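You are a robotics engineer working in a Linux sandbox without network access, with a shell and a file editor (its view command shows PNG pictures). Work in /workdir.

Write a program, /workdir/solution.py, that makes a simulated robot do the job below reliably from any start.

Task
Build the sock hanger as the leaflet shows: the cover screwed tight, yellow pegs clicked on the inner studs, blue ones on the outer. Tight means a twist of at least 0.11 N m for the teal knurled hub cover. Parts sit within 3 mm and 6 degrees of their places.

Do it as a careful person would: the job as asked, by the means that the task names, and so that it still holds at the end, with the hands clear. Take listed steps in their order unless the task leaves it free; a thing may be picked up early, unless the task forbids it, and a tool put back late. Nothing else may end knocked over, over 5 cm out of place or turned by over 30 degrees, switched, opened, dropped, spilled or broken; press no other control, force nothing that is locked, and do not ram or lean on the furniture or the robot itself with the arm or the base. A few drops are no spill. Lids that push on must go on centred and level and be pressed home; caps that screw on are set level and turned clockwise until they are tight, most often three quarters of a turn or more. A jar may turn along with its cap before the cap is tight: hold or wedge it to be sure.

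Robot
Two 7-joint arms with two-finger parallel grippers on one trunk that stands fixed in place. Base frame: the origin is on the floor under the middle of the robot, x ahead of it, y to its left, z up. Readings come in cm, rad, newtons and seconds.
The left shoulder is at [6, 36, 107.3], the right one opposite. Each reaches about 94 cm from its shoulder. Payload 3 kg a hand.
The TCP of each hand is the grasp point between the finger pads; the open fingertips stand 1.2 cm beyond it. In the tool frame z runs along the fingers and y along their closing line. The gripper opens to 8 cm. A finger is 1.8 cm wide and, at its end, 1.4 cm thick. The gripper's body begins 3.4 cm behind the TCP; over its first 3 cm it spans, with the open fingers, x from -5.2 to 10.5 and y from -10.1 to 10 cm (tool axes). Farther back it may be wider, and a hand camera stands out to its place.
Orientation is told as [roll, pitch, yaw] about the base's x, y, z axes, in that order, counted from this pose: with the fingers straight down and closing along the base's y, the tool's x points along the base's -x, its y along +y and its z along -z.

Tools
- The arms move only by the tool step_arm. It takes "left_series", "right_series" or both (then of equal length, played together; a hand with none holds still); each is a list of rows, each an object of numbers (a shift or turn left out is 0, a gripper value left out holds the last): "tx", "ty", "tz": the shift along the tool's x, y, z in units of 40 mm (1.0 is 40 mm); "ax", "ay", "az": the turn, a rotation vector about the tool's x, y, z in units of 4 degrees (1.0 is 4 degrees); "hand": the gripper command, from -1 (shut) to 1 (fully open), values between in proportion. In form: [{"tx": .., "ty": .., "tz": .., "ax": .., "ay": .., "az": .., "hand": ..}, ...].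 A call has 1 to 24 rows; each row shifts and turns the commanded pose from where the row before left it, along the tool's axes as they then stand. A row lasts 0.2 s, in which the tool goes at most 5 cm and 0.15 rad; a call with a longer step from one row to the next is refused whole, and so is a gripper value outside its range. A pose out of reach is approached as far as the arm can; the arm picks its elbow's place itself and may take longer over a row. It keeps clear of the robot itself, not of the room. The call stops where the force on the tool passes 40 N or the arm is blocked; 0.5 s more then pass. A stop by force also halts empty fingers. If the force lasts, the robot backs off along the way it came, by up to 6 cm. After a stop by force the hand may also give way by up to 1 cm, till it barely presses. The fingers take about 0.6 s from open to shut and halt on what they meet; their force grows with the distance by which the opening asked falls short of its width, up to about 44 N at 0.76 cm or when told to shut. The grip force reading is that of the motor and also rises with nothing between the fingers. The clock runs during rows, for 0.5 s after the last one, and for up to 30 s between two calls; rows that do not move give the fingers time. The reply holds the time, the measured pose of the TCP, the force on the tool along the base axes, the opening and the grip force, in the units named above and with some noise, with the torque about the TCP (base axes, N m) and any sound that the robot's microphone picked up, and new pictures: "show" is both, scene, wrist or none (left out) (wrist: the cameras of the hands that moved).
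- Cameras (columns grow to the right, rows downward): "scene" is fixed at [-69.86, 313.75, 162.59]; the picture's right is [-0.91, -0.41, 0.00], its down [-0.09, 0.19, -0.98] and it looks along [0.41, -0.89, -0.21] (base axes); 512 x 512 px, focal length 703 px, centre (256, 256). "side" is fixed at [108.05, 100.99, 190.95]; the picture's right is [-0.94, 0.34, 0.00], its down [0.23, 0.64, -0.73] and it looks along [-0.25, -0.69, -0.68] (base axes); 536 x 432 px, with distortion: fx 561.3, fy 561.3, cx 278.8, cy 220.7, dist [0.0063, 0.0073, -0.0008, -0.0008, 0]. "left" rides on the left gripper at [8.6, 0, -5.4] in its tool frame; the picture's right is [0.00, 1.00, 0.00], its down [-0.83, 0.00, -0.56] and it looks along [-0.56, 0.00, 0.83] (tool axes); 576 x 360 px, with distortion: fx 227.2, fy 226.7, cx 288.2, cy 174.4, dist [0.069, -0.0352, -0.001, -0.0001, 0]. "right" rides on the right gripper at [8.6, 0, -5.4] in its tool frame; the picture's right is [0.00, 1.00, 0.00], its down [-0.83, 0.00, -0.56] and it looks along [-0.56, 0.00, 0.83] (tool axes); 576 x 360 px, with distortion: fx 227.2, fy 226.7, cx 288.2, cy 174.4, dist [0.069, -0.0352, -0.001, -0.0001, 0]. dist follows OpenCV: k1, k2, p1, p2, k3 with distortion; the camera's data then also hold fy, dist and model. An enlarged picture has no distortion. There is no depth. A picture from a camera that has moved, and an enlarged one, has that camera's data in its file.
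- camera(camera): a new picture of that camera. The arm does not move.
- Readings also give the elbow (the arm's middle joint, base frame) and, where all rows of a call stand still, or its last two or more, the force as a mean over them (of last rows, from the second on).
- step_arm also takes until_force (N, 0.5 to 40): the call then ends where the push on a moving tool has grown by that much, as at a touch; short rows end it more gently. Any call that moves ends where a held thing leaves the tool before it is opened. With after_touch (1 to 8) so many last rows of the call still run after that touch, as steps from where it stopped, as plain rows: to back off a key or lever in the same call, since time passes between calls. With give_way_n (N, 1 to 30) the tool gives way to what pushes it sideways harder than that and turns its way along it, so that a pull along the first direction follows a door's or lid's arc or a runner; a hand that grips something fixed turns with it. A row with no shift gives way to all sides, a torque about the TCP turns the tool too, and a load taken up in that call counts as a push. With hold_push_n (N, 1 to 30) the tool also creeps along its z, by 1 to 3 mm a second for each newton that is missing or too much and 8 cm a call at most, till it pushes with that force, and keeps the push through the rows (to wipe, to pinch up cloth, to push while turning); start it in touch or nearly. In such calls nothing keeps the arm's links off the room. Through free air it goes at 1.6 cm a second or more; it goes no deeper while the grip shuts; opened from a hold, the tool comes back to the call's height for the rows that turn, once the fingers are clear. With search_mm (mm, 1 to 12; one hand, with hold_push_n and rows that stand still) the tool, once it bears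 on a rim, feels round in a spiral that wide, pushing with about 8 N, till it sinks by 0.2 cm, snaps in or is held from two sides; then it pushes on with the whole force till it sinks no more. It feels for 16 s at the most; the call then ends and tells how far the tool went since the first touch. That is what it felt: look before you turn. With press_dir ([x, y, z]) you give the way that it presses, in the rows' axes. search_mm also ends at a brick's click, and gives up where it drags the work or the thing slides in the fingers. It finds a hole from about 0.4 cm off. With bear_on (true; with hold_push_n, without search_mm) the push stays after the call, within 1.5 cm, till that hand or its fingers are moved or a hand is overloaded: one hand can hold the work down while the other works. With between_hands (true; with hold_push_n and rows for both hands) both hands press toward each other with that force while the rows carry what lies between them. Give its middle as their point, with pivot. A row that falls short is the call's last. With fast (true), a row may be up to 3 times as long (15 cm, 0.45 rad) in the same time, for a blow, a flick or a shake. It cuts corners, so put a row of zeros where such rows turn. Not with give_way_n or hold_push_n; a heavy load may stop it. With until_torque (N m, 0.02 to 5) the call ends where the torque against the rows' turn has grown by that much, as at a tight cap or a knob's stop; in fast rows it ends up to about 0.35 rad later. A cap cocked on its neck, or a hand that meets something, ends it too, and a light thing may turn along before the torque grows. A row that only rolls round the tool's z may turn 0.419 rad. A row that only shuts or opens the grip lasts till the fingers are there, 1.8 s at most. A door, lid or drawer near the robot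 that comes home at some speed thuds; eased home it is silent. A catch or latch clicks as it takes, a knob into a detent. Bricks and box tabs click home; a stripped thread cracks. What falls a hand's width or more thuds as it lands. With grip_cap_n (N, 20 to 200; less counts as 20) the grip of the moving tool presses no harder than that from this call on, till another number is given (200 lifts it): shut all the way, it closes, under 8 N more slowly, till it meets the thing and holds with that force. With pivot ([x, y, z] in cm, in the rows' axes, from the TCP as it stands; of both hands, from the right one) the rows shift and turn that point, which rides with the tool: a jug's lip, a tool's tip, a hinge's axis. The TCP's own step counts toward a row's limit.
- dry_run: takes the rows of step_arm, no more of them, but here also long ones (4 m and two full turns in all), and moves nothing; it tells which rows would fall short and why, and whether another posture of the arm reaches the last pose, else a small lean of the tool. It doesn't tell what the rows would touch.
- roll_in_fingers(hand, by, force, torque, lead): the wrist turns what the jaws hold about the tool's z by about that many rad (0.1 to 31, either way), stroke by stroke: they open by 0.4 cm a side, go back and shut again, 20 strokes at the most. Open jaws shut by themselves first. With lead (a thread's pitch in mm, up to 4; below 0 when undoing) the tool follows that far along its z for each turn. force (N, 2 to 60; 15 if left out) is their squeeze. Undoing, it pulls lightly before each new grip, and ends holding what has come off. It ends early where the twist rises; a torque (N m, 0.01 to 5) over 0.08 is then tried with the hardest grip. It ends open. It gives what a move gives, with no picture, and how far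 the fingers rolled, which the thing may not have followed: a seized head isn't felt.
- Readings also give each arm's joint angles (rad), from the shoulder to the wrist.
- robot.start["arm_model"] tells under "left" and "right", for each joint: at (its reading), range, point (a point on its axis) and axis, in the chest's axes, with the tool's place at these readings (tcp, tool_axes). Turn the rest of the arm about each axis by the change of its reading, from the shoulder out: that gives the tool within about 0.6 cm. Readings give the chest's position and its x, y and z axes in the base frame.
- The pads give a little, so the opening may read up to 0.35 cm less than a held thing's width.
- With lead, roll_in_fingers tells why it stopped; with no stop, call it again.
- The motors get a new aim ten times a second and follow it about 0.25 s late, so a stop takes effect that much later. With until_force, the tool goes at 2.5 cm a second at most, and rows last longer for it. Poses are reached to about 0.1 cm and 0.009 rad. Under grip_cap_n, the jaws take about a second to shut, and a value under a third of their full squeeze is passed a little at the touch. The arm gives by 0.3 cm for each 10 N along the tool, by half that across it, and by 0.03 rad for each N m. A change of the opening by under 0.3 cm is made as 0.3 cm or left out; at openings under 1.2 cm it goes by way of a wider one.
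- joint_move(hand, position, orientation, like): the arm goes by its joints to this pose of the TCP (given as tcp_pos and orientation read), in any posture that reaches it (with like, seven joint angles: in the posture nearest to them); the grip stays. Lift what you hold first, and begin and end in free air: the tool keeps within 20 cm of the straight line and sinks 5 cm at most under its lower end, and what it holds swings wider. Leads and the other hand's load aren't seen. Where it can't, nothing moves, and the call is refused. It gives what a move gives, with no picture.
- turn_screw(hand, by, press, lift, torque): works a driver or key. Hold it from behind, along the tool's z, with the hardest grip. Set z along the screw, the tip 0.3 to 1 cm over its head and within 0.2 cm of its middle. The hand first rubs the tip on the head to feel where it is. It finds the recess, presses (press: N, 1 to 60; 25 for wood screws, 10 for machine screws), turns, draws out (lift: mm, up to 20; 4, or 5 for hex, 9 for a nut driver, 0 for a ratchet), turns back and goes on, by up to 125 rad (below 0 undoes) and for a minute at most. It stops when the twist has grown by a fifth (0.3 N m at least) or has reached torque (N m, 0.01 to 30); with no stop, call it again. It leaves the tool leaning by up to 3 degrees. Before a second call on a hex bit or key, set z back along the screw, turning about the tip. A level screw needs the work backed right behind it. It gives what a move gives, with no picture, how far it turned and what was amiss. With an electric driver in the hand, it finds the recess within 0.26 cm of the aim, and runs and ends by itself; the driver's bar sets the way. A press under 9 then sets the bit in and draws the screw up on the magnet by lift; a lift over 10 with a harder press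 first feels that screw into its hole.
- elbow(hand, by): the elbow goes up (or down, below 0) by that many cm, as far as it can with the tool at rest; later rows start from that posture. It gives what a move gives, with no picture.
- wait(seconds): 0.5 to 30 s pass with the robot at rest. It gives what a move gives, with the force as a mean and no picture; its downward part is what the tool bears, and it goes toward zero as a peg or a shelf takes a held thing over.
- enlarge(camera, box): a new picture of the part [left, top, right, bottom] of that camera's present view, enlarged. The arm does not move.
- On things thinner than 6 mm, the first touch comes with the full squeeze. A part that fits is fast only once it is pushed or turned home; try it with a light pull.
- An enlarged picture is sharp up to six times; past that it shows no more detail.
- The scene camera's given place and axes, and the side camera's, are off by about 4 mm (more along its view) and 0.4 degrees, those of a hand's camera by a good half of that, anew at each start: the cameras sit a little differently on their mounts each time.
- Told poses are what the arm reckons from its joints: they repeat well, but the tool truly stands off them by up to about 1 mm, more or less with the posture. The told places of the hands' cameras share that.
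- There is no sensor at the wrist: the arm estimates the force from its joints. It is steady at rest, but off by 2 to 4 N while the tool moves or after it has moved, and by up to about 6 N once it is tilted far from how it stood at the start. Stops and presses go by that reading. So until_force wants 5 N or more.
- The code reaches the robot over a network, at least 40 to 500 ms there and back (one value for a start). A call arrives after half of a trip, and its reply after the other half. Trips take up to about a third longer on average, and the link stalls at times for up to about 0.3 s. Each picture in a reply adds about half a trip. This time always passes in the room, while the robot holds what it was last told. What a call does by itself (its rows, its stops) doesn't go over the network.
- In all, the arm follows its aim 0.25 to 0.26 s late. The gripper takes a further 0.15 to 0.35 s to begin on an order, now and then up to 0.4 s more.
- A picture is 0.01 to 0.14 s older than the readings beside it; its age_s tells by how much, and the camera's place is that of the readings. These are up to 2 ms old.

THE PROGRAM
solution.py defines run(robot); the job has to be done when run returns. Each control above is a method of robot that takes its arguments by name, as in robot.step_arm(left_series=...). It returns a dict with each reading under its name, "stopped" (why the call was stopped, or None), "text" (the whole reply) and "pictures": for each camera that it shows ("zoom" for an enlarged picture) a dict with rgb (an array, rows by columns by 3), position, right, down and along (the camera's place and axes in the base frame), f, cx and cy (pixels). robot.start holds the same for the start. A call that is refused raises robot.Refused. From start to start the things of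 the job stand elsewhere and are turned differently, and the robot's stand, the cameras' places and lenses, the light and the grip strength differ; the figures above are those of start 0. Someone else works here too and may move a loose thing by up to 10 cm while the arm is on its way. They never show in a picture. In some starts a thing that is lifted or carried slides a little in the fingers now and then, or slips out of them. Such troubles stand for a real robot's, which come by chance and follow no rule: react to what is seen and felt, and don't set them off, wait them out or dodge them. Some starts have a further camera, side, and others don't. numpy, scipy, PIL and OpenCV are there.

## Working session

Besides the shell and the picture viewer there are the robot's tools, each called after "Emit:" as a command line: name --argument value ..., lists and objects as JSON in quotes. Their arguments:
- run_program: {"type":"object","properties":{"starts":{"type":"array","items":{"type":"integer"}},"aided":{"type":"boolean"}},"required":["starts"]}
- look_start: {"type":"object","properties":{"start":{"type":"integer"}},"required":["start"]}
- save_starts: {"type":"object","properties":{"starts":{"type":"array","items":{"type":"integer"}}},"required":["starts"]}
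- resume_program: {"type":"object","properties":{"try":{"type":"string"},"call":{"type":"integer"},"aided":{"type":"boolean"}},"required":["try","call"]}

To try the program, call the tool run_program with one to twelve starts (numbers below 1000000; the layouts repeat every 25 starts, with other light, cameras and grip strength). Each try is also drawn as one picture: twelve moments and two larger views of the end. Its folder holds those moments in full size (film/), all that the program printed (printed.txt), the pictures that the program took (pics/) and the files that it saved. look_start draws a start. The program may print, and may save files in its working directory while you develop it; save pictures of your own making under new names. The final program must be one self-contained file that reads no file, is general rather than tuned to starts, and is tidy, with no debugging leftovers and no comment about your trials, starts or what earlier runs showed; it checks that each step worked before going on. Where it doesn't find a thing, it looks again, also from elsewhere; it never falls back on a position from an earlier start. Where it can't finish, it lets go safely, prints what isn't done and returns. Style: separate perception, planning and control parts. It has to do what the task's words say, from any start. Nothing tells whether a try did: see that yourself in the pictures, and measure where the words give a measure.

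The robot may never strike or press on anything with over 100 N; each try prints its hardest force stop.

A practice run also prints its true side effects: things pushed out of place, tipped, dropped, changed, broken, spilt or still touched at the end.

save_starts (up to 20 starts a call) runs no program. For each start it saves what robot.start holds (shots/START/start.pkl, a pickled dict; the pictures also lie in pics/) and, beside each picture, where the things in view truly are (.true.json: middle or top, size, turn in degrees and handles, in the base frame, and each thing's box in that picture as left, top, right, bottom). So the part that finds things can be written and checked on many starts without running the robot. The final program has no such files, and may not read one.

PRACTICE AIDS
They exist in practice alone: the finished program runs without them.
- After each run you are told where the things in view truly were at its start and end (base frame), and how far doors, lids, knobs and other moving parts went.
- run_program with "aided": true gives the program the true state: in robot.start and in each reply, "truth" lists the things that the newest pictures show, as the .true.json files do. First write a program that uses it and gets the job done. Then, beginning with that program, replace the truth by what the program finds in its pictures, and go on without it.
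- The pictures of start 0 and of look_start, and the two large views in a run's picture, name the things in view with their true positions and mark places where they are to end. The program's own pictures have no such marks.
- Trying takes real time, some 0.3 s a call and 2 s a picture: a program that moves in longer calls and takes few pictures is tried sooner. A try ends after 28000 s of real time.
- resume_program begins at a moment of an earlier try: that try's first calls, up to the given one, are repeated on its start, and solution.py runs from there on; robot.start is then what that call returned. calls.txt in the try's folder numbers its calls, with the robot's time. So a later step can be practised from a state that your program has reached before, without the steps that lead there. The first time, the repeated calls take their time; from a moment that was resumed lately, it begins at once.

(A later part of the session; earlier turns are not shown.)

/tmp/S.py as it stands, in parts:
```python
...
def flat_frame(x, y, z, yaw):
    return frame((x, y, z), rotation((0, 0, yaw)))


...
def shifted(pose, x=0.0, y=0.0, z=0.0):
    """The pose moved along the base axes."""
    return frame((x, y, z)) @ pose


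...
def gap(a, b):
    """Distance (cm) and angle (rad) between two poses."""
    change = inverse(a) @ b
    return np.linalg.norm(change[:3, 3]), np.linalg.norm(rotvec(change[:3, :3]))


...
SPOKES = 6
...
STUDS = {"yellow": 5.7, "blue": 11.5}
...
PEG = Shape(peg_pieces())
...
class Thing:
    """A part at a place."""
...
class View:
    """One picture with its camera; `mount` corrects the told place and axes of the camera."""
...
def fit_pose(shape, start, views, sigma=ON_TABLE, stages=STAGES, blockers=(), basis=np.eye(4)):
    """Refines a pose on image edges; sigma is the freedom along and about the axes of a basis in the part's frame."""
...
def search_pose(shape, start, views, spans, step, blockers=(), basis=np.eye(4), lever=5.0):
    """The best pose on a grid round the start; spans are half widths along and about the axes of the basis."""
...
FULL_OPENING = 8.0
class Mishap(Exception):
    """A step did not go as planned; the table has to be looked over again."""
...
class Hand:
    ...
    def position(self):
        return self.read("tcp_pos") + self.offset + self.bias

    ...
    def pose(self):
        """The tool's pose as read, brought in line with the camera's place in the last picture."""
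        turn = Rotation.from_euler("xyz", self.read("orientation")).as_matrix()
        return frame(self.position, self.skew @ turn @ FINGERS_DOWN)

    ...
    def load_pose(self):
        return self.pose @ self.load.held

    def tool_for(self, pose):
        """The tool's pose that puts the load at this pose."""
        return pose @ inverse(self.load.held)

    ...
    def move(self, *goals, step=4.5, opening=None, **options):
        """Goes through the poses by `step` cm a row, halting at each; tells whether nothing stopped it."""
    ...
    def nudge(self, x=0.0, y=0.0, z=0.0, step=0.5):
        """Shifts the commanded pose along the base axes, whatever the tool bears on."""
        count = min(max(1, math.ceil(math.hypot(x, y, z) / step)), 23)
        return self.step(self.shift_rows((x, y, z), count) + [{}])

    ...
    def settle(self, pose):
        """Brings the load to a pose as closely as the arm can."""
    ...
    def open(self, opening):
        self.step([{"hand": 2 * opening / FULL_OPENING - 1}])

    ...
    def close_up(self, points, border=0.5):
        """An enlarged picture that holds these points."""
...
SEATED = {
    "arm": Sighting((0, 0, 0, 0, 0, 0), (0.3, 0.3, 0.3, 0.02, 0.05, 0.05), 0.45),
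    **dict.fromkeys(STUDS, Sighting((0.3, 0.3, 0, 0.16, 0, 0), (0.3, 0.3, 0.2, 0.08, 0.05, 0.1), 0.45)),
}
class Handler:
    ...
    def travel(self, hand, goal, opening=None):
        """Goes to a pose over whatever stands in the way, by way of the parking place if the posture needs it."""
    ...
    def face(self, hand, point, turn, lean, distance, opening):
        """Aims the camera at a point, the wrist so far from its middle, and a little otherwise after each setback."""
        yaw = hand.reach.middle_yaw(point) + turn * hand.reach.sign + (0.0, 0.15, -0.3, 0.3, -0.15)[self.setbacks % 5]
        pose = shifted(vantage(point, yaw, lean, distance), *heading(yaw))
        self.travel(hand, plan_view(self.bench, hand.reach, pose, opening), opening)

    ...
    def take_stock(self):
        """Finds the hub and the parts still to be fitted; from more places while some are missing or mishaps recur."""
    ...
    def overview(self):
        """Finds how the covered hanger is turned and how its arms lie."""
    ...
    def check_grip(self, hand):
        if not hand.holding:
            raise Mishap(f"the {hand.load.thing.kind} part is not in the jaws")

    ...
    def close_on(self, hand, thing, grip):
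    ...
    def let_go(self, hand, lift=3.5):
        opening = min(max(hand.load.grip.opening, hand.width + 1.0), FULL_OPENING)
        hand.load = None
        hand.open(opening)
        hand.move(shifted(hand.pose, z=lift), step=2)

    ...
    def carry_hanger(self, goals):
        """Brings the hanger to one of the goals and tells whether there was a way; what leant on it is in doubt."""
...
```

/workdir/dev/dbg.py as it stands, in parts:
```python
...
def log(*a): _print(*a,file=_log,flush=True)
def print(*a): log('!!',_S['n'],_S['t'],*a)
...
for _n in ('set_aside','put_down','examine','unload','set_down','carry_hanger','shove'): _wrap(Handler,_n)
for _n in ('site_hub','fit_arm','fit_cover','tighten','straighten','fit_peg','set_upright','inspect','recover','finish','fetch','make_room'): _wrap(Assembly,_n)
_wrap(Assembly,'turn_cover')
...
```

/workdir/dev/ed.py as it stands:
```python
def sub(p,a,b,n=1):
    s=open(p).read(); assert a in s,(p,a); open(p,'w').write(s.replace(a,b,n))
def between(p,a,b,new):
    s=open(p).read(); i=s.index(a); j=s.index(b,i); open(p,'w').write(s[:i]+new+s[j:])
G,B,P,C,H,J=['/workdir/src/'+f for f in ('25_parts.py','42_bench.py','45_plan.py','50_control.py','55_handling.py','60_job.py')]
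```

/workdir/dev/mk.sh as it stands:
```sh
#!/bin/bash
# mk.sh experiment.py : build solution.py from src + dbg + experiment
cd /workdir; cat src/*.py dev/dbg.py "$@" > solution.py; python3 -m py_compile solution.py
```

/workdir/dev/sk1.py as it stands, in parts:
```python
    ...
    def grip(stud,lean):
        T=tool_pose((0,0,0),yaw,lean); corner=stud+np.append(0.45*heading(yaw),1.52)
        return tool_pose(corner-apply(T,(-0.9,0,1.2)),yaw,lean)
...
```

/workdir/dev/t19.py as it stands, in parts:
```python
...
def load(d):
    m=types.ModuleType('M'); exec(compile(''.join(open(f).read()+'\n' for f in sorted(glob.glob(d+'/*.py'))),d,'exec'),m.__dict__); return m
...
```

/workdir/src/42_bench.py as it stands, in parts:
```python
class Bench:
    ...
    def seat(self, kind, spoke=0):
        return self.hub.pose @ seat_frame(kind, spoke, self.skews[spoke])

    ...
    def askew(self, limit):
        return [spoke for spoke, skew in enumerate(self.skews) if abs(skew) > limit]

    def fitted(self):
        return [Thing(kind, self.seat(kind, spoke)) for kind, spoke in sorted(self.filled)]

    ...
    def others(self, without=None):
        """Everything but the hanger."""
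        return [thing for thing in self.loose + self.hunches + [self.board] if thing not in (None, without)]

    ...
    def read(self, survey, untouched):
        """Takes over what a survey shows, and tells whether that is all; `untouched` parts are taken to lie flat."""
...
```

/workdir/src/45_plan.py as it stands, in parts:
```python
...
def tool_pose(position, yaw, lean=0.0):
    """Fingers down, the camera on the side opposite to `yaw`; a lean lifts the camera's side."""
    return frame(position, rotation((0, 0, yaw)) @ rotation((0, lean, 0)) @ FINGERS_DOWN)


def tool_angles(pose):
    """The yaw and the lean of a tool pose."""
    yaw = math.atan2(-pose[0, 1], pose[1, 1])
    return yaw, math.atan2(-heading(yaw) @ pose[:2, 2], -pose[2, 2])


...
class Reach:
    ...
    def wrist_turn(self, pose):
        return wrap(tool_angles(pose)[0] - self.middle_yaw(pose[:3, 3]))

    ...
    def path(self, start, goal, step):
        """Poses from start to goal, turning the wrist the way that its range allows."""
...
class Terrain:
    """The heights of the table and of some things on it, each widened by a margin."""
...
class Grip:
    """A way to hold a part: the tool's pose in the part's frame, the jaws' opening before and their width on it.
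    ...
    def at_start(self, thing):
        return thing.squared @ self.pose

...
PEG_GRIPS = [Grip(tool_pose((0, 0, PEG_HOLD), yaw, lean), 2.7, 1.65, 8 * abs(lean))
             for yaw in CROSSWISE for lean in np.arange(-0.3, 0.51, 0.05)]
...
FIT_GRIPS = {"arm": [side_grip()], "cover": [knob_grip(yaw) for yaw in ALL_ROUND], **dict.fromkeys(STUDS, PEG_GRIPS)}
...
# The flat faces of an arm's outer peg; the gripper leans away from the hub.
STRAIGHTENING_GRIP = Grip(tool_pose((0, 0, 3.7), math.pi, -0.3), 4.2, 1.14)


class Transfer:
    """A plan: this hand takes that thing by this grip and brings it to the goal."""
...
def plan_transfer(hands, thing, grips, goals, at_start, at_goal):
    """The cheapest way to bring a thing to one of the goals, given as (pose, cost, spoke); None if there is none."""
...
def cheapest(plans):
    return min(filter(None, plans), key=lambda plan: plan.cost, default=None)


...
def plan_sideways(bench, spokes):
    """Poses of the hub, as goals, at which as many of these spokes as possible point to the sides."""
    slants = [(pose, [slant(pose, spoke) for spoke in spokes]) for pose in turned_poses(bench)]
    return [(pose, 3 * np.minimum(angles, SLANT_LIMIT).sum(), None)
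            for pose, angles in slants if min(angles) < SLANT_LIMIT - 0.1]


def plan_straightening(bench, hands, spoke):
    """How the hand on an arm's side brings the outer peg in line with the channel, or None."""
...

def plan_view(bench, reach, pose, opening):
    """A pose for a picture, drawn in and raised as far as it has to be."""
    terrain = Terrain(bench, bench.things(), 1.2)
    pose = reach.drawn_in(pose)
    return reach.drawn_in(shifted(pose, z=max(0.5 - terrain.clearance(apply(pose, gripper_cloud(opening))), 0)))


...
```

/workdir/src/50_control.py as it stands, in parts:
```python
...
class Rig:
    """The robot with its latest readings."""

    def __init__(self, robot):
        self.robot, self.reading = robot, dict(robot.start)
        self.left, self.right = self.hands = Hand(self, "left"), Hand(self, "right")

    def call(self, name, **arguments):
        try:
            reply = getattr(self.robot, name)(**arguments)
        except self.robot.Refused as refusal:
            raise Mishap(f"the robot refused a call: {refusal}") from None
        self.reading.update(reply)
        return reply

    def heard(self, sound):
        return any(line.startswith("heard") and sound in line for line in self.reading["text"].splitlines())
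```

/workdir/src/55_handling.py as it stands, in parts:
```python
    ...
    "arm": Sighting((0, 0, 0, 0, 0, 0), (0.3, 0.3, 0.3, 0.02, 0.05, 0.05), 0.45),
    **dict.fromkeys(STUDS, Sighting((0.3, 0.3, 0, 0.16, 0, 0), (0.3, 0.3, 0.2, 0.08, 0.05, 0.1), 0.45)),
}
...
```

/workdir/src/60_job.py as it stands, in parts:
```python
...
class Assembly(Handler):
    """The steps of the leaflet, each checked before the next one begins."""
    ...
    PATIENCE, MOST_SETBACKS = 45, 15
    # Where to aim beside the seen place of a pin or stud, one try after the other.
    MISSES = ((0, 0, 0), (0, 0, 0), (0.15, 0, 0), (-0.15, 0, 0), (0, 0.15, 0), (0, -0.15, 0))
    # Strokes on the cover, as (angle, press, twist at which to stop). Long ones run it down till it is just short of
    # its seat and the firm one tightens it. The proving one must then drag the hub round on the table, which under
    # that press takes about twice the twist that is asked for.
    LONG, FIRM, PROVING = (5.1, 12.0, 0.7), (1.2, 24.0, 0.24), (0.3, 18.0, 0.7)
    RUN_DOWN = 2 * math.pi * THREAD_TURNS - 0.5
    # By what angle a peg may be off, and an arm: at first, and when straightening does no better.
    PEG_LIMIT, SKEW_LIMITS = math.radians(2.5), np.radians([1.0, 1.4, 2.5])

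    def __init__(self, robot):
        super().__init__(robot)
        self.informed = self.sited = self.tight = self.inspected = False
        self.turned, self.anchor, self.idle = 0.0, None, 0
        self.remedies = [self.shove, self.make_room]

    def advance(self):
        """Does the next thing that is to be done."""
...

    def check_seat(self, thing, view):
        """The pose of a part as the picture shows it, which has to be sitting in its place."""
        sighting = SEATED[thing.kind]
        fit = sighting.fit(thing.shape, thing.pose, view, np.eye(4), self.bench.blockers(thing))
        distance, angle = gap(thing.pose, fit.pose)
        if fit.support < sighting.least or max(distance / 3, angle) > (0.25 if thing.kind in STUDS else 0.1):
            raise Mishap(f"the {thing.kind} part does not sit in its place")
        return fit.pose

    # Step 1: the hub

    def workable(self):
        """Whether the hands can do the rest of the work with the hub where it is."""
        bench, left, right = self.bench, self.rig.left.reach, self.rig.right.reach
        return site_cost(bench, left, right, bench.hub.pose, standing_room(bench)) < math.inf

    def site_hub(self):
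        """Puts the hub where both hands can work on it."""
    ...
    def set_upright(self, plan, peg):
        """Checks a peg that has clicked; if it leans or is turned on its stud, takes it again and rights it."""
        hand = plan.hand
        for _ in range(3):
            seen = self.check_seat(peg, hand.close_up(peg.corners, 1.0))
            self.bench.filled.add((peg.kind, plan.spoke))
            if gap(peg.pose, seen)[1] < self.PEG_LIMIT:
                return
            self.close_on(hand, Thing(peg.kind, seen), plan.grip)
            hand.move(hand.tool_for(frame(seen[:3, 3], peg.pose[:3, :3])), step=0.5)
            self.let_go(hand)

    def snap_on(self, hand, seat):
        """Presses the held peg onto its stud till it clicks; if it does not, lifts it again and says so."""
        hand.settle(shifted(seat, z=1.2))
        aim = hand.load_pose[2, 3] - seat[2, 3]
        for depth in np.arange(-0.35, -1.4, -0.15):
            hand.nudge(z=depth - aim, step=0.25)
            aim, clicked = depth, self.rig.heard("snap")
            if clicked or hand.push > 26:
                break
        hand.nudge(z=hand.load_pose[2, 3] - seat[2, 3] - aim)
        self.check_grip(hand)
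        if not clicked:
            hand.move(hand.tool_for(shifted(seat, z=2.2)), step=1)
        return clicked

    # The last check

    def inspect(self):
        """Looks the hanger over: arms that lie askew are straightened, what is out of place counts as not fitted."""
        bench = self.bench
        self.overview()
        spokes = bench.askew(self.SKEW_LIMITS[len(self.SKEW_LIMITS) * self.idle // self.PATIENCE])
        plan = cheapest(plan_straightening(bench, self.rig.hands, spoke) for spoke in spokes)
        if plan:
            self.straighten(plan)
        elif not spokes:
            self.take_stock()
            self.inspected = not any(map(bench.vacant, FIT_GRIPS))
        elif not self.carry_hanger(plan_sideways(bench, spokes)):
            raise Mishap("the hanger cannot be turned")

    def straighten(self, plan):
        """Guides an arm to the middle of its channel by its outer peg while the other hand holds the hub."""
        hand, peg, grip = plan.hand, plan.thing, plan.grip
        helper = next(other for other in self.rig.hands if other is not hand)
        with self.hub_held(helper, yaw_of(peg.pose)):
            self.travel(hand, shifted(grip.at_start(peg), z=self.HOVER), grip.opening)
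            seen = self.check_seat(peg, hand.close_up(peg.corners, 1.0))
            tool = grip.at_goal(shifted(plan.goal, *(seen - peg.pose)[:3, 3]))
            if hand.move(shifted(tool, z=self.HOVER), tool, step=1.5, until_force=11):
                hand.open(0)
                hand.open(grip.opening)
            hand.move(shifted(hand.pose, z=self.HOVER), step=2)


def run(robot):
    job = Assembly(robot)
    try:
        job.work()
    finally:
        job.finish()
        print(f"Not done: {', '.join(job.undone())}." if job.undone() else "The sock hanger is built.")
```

```bash
cd /workdir && cat src/30_view.py | sed -n 1,60p; python3 - <<'E'
import glob,re,numpy as np
S=[];A=[]
for f in glob.glob('/workdir/runs/03[01]_*/log.txt'):
    L=open(f).read().split('\n')
    for i,l in enumerate(L):
        if l.startswith('  SEAT') and 'arm' not in l:
            m=re.search(r's=([\d.]+)',L[i-1]); 
            v=np.array(l[l.index('[')+1:l.index(']')].split(),float)
            S.append((float(m.group(1)),'blue' in l)); A.append(v)
S=np.array(S);A=np.array(A)
for b in (0,1): print(b,(S[:,1]==b).sum(),np.percentile(S[S[:,1]==b,0],[0,1,5,25,50,90]))
print(np.percentile(np.abs(A),[50,90,99,100],axis=0))
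E
```

```text
# ============================================================================
# Perception
# ============================================================================

GAMMA = 2.0


def even_tones(light):
    """Light on a scale on which edges in shadow count as much as bright ones."""
    return 22 * np.sqrt(255 * light ** (1 / GAMMA) + 8.0)


class View:
    """One picture with its camera; `mount` corrects the told place and axes of the camera."""

    def __init__(self, picture, mount=np.zeros(6), blockers=()):
        self.rgb = np.ascontiguousarray(picture["rgb"])
        self.told = frame(picture["position"], np.array([picture[k] for k in ("right", "down", "along")]).T)
        self.focal = np.array([picture["f"], picture.get("fy", picture["f"])], float)
        self.centre = np.array([picture["cx"], picture["cy"]], float) - 0.5
        self.dist = np.array(picture["dist"], float) if "dist" in picture else None
        self.size = np.array(self.rgb.shape[1::-1])
        self.blockers = list(blockers)
        self.light = cv2.GaussianBlur((self.rgb.astype(np.float32) / 255) ** GAMMA, (0, 0), 0.8)
        self.remount(mount)

    def remount(self, mount):
        self.pose = self.told @ twist_frame(mount)
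        self.position = self.pose[:3, 3]

    def tints(self):
        """The same picture in pure colours, free of shading and shadows."""
        view, tones = copy.copy(self), self.light ** (1 / GAMMA) + 0.02
        view.light = (1.5 * tones / tones.sum(2, keepdims=True)) ** GAMMA
        return view

    def local(self, points):
        return (points - self.position) @ self.pose[:3, :3]

    def project(self, points):
        local = self.local(np.asarray(points, float))
        depth = np.maximum(local[..., 2], 0.5)
        x, y = local[..., 0] / depth, local[..., 1] / depth
        if self.dist is not None:
            k1, k2, p1, p2, k3 = self.dist
            r2 = np.minimum(x * x + y * y, 2.4)
            gain = 1 + r2 * (k1 + r2 * (k2 + r2 * k3))
            x, y = (x * gain + 2 * p1 * x * y + p2 * (r2 + 2 * x * x),
                    y * gain + p1 * (r2 + 2 * y * y) + 2 * p2 * x * y)
        return np.stack([x, y], -1) * self.focal + self.centre

    def covers(self, points, border=4):
        pixels = self.project(points)
        return (self.local(points)[..., 2] > 1) & ((pixels > border) & (pixels < self.size - 1 - border)).all(-1)

    def scale(self, point):
        """Pixels per cm at that point."""
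        return self.focal[0] / max(self.local(np.asarray(point, float))[2], 1.0)

    def sample(self, pixels, image=None):
0 136 [0.87   0.8735 0.89   0.91   0.92   0.95  ]
1 242 [0.86 0.87 0.88 0.91 0.94 0.99]
[[0.04   0.07   0.06   0.33   0.19   0.3   ]
 [0.1    0.153  0.1    1.466  0.64   0.79  ]
 [0.1823 0.24   0.13   2.7284 1.0123 1.27  ]
 [0.25   0.26   0.14   4.46   1.23   1.57  ]]
```

```bash
cd /workdir && python3 - <<'E'
import sys; sys.path.insert(0,'dev')
from ed import *
# --- clicks are counted over all calls
sub(C,'''    """The robot with its latest readings."""

    def __init__(self, robot):
        self.robot, self.reading = robot, dict(robot.start)
''','''    """The robot with its latest readings, and the number of clicks that it has heard."""

    def __init__(self, robot):
        self.robot, self.reading, self.clicks = robot, dict(robot.start), 0
''')
sub(C,'''        self.reading.update(reply)
        return reply

    def heard(self, sound):
        return any(line.startswith("heard") and sound in line for line in self.reading["text"].splitlines())
''','''        self.reading.update(reply)
        self.clicks += any(line.startswith("heard") and "snap" in line for line in reply["text"].splitlines())
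        return reply
''')
between(J,'    def snap_on(self, hand, seat):','    # The last check','''    def snap_on(self, hand, seat):
        """Presses the held peg onto its stud till it clicks; if it does not, lifts it again and says so."""
        def height():
            return hand.load_pose[2, 3] - seat[2, 3]

        hand.settle(shifted(seat, z=1.2))
        aim, clicks = height(), self.rig.clicks
        for depth in np.arange(-0.35, -1.4, -0.15):
            hand.nudge(z=depth - aim, step=0.25)
            aim = depth
            if self.rig.clicks > clicks or hand.push > 26:
                break
        hand.nudge(z=height() - aim)
        self.check_grip(hand)
        if self.rig.clicks == clicks:
            hand.move(hand.tool_for(shifted(seat, z=2.2)), step=1)
            return False
        # A peg that went home just as the press ended has lifted its arm off the table.
        if height() > 0.4:
            hand.nudge(z=-height())
        return True

''')
between(J,'    def check_seat(self, thing, view):','    # Step 1: the hub','''    def check_seat(self, thing, view):
        """The pose of a part as the picture shows it, which has to be in its place; a peg may be turned on its stud."""
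        def fit_from(yaw):
            return sighting.fit(thing.shape, thing.pose @ flat_frame(0, 0, 0, yaw), view, np.eye(4), blockers)

        sighting, blockers = SEATED[thing.kind], self.bench.blockers(thing)
        fit = fit_from(0)
        if thing.kind in STUDS and fit.support < 0.8:
            fit = max(map(fit_from, np.radians(np.arange(-75, 91, 15))), key=lambda fit: fit.support)
        distance, angle = gap(thing.pose, fit.pose)
        off = max(distance / 3, math.hypot(*fit.pose[:2, 2]) if thing.kind in STUDS else angle)
        if fit.support < sighting.least or off > (0.25 if thing.kind in STUDS else 0.1):
            raise Mishap(f"the {thing.kind} part does not sit in its place")
        return fit.pose

''')
between(J,'    def inspect(self):','    def straighten(self, plan):','''    def inspect(self):
        """Looks the hanger over: what is askew is straightened, what is out of place counts as not fitted."""
        bench = self.bench
        self.overview()
        spokes = bench.askew(self.SKEW_LIMITS[len(self.SKEW_LIMITS) * self.idle // self.PATIENCE])
        plan = cheapest(plan_straightening(bench, self.rig.hands, spoke) for spoke in spokes)
        if plan:
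            self.straighten(plan)
        elif spokes:
            self.turn_sideways(spokes)
        elif all(map(self.check_pegs, sorted(range(SPOKES), key=lambda spoke: bench.seat("arm", spoke)[1, 3]))):
            self.take_stock()
            self.inspected = not any(map(bench.vacant, FIT_GRIPS))

    def turn_sideways(self, spokes):
        if not self.carry_hanger(plan_sideways(self.bench, spokes)):
            raise Mishap("the hanger cannot be turned")

    def check_pegs(self, spoke):
        """Looks at the pegs of a spoke close up and sees to one that is out of true; tells whether both were true."""
        pegs = [Thing(colour, self.bench.seat(colour, spoke)) for colour in STUDS]
        middle = np.mean([peg.middle for peg in pegs], axis=0)
        hand = min(self.rig.hands, key=lambda hand: math.dist(hand.reach.shoulder, middle))
        self.face(hand, middle, 0.8, 0.0, 18, FULL_OPENING)
        for peg in pegs:
            seen = self.check_seat(peg, hand.close_up(peg.corners, 1.0))
            if gap(peg.pose, seen)[1] > self.PEG_LIMITS[1]:
                plan = plan_truing(self.bench, self.rig.hands, Thing(peg.kind, seen), spoke)
                if plan:
                    self.travel(plan.hand, shifted(plan.grip.at_start(plan.thing), z=self.HOVER), plan.grip.opening)
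                    self.set_upright(plan, peg)
                else:
                    self.turn_sideways([spoke])
                return False
        return True

''')
sub(J,'''    # By what angle a peg may be off, and an arm: at first, and when straightening does no better.
    PEG_LIMIT, SKEW_LIMITS = math.radians(2.5), np.radians([1.0, 1.4, 2.5])
''','''    # By what angle a peg may be off: when it is fitted, and at the last check.
    PEG_LIMITS = np.radians([2.5, 3.5])
    # By what angle an arm may be off: at first, and when straightening does no better.
    SKEW_LIMITS = np.radians([1.0, 1.4, 2.5])
''')
sub(J,'self.PEG_LIMIT:','self.PEG_LIMITS[0]:')
sub(P,'''STRAIGHTENING_GRIP = Grip(tool_pose((0, 0, 3.7), math.pi, -0.3), 4.2, 1.14)
''','''STRAIGHTENING_GRIP = Grip(tool_pose((0, 0, 3.7), math.pi, -0.3), 4.2, 1.14)
# Grips on a fitted peg that lean so little that the gripper can turn above the other pegs.
TRUING_GRIPS = [grip for grip in PEG_GRIPS if abs(tool_angles(grip.pose)[1]) < 0.17]
''')
sub(P,'''def plan_view(bench, reach, pose, opening):''','''def plan_truing(bench, hands, peg, spoke):
    """How to take a fitted peg that leans or is turned on its stud and bring it in line with its arm, or None."""
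    terrain = Terrain(bench, bench.others(), 0.2)
    return plan_transfer(hands, peg, TRUING_GRIPS, [(bench.seat(peg.kind, spoke), 0.0, spoke)], terrain, terrain)


def plan_view(bench, reach, pose, opening):''')
E
cat src/*.py > /tmp/sol.py; python3 -m py_compile /tmp/sol.py; awk 'length>120' /tmp/sol.py; grep -n "heard(" src/*.py
cat > dev/t30.py <<'E'
import sys,json,time; sys.path.insert(0,'/tmp')
from sol import *
def view(n,d='runs/033_start805/pics/'):
    p=json.load(open(f'{d}{n}_zoom.json')); p['rgb']=cv2.imread(f'{d}{n}_zoom.png')[...,::-1]; return View(p)
for n,px in ((267,(287,50)),(282,(287,50)),(310,(305,120)),(376,(287,60)),(384,(278,140)),(462,(287,60))):
    v=view(n)
    ray=v.pose[:3,:3]@np.append((np.array(px)-v.centre)/v.focal,1); p=v.position+ray*(75.4-v.position[2])/ray[2]
    yaw=math.atan2(v.pose[1,0],v.pose[0,0])
    s=search_pose(PEG,flat_frame(*p,yaw),[v],(0.8,0.8,0.5,0.1,0.1,0),0.15)
    f=fit_pose(PEG,s,[v],(1,1,1,.1,.1,.2)); t=time.time()
    out=[]
    for a in (0,5,10,15,20,30,45,60,75,90):
        g=SEATED['yellow'].fit(PEG,f.pose@flat_frame(0,0,0,math.radians(a)),v,np.eye(4)); out.append(f"{a}:{g.support:.2f}/{math.degrees(gap(f.pose,g.pose)[1]):.0f}")
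    print(n,round(f.support,2),*out,round(time.time()-t,1))
E
python3 dev/t30.py
```

```text
267 0.92 0:0.92/0 5:0.93/0 10:0.93/0 15:0.93/1 20:0.82/4 30:0.39/28 45:0.42/44 60:0.44/59 75:0.41/73 90:0.46/90 1.2
282 0.93 0:0.94/0 5:0.93/0 10:0.94/1 15:0.94/1 20:0.88/4 30:0.38/28 45:0.40/45 60:0.41/60 75:0.42/74 90:0.44/91 1.2
310 0.91 0:0.92/0 5:0.92/0 10:0.92/0 15:0.93/1 20:0.79/4 30:0.37/29 45:0.41/45 60:0.42/60 75:0.39/73 90:0.42/90 1.1
376 0.92 0:0.92/0 5:0.91/0 10:0.91/1 15:0.91/1 20:0.90/1 30:0.39/29 45:0.38/46 60:0.39/60 75:0.39/78 90:0.43/88 1.2
384 0.91 0:0.90/0 5:0.90/0 10:0.92/1 15:0.91/1 20:0.52/14 30:0.39/27 45:0.43/44 60:0.50/59 75:0.49/80 90:0.53/89 1.1
462 0.96 0:0.96/0 5:0.96/0 10:0.95/0 15:0.93/1 20:0.44/15 30:0.44/30 45:0.41/46 60:0.40/60 75:0.44/79 90:0.39/90 1.3
```

```bash
cd /workdir && python3 - <<'E'
import sys; sys.path.insert(0,'dev')
from ed import *
sub(H,"(0.3, 0.3, 0.2, 0.08, 0.05, 0.1), 0.45)),","(0.3, 0.3, 0.2, 0.08, 0.05, 0.1), 0.55)),")
sub('/workdir/dev/dbg.py',"'set_upright','inspect',","'set_upright','inspect','check_pegs','turn_sideways',")
E
cat > dev/e14.py <<'E'

# ---- practice-only: mis-aimed presses and twisted pegs ----
import random as _r2
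_g=_r2.Random(); _E={'seed':False,'tw':0,'in':False}
_snap=Assembly.snap_on
def _bad_snap(self,hand,seat):
    if not _E['seed']: _E['seed']=True; _g.seed(int(hand.lens['rgb'].sum())+1)
    if _g.random()<0.45:
        a,r=_g.uniform(0,6.28),_g.uniform(0.15,0.36); seat=shifted(seat,r*math.cos(a),r*math.sin(a)); log('  MISAIM',_S['n'],round(r,2))
    c=self.rig.clicks; ok=_snap(self,hand,seat); log('  SNAP',_S['n'],ok,self.rig.clicks-c,round(hand.load_pose[2,3]-seat[2,3],2)); return ok
Assembly.snap_on=_bad_snap
_fitpeg=Assembly.fit_peg
def _fit_peg(self,colour):
    _E['in']=True
    try: return _fitpeg(self,colour)
    finally: _E['in']=False
Assembly.fit_peg=_fit_peg
_up=Assembly.set_upright
def _twisting(self,plan,peg):
    _up(self,plan,peg)
    hand=plan.hand
    if _E['in'] and _E['tw']<3 and _g.random()<0.3 and abs(tool_angles(plan.grip.pose)[1])<0.17:
        a=math.radians(_g.choice([5,8,12,25,45,70,88]))*(-1 if hand.reach.wrist_turn(hand.pose)>0 else 1)
        _E['tw']+=1; log('  TWIST',_S['n'],peg.kind,plan.spoke,round(math.degrees(a)))
        self.close_on(hand,peg,plan.grip)
        hand.move(hand.tool_for(peg.pose@flat_frame(0,0,0,a)),step=1)
        self.let_go(hand)
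Assembly.set_upright=_twisting
E
dev/mk.sh dev/e14.py
```

```text
(no output)
```

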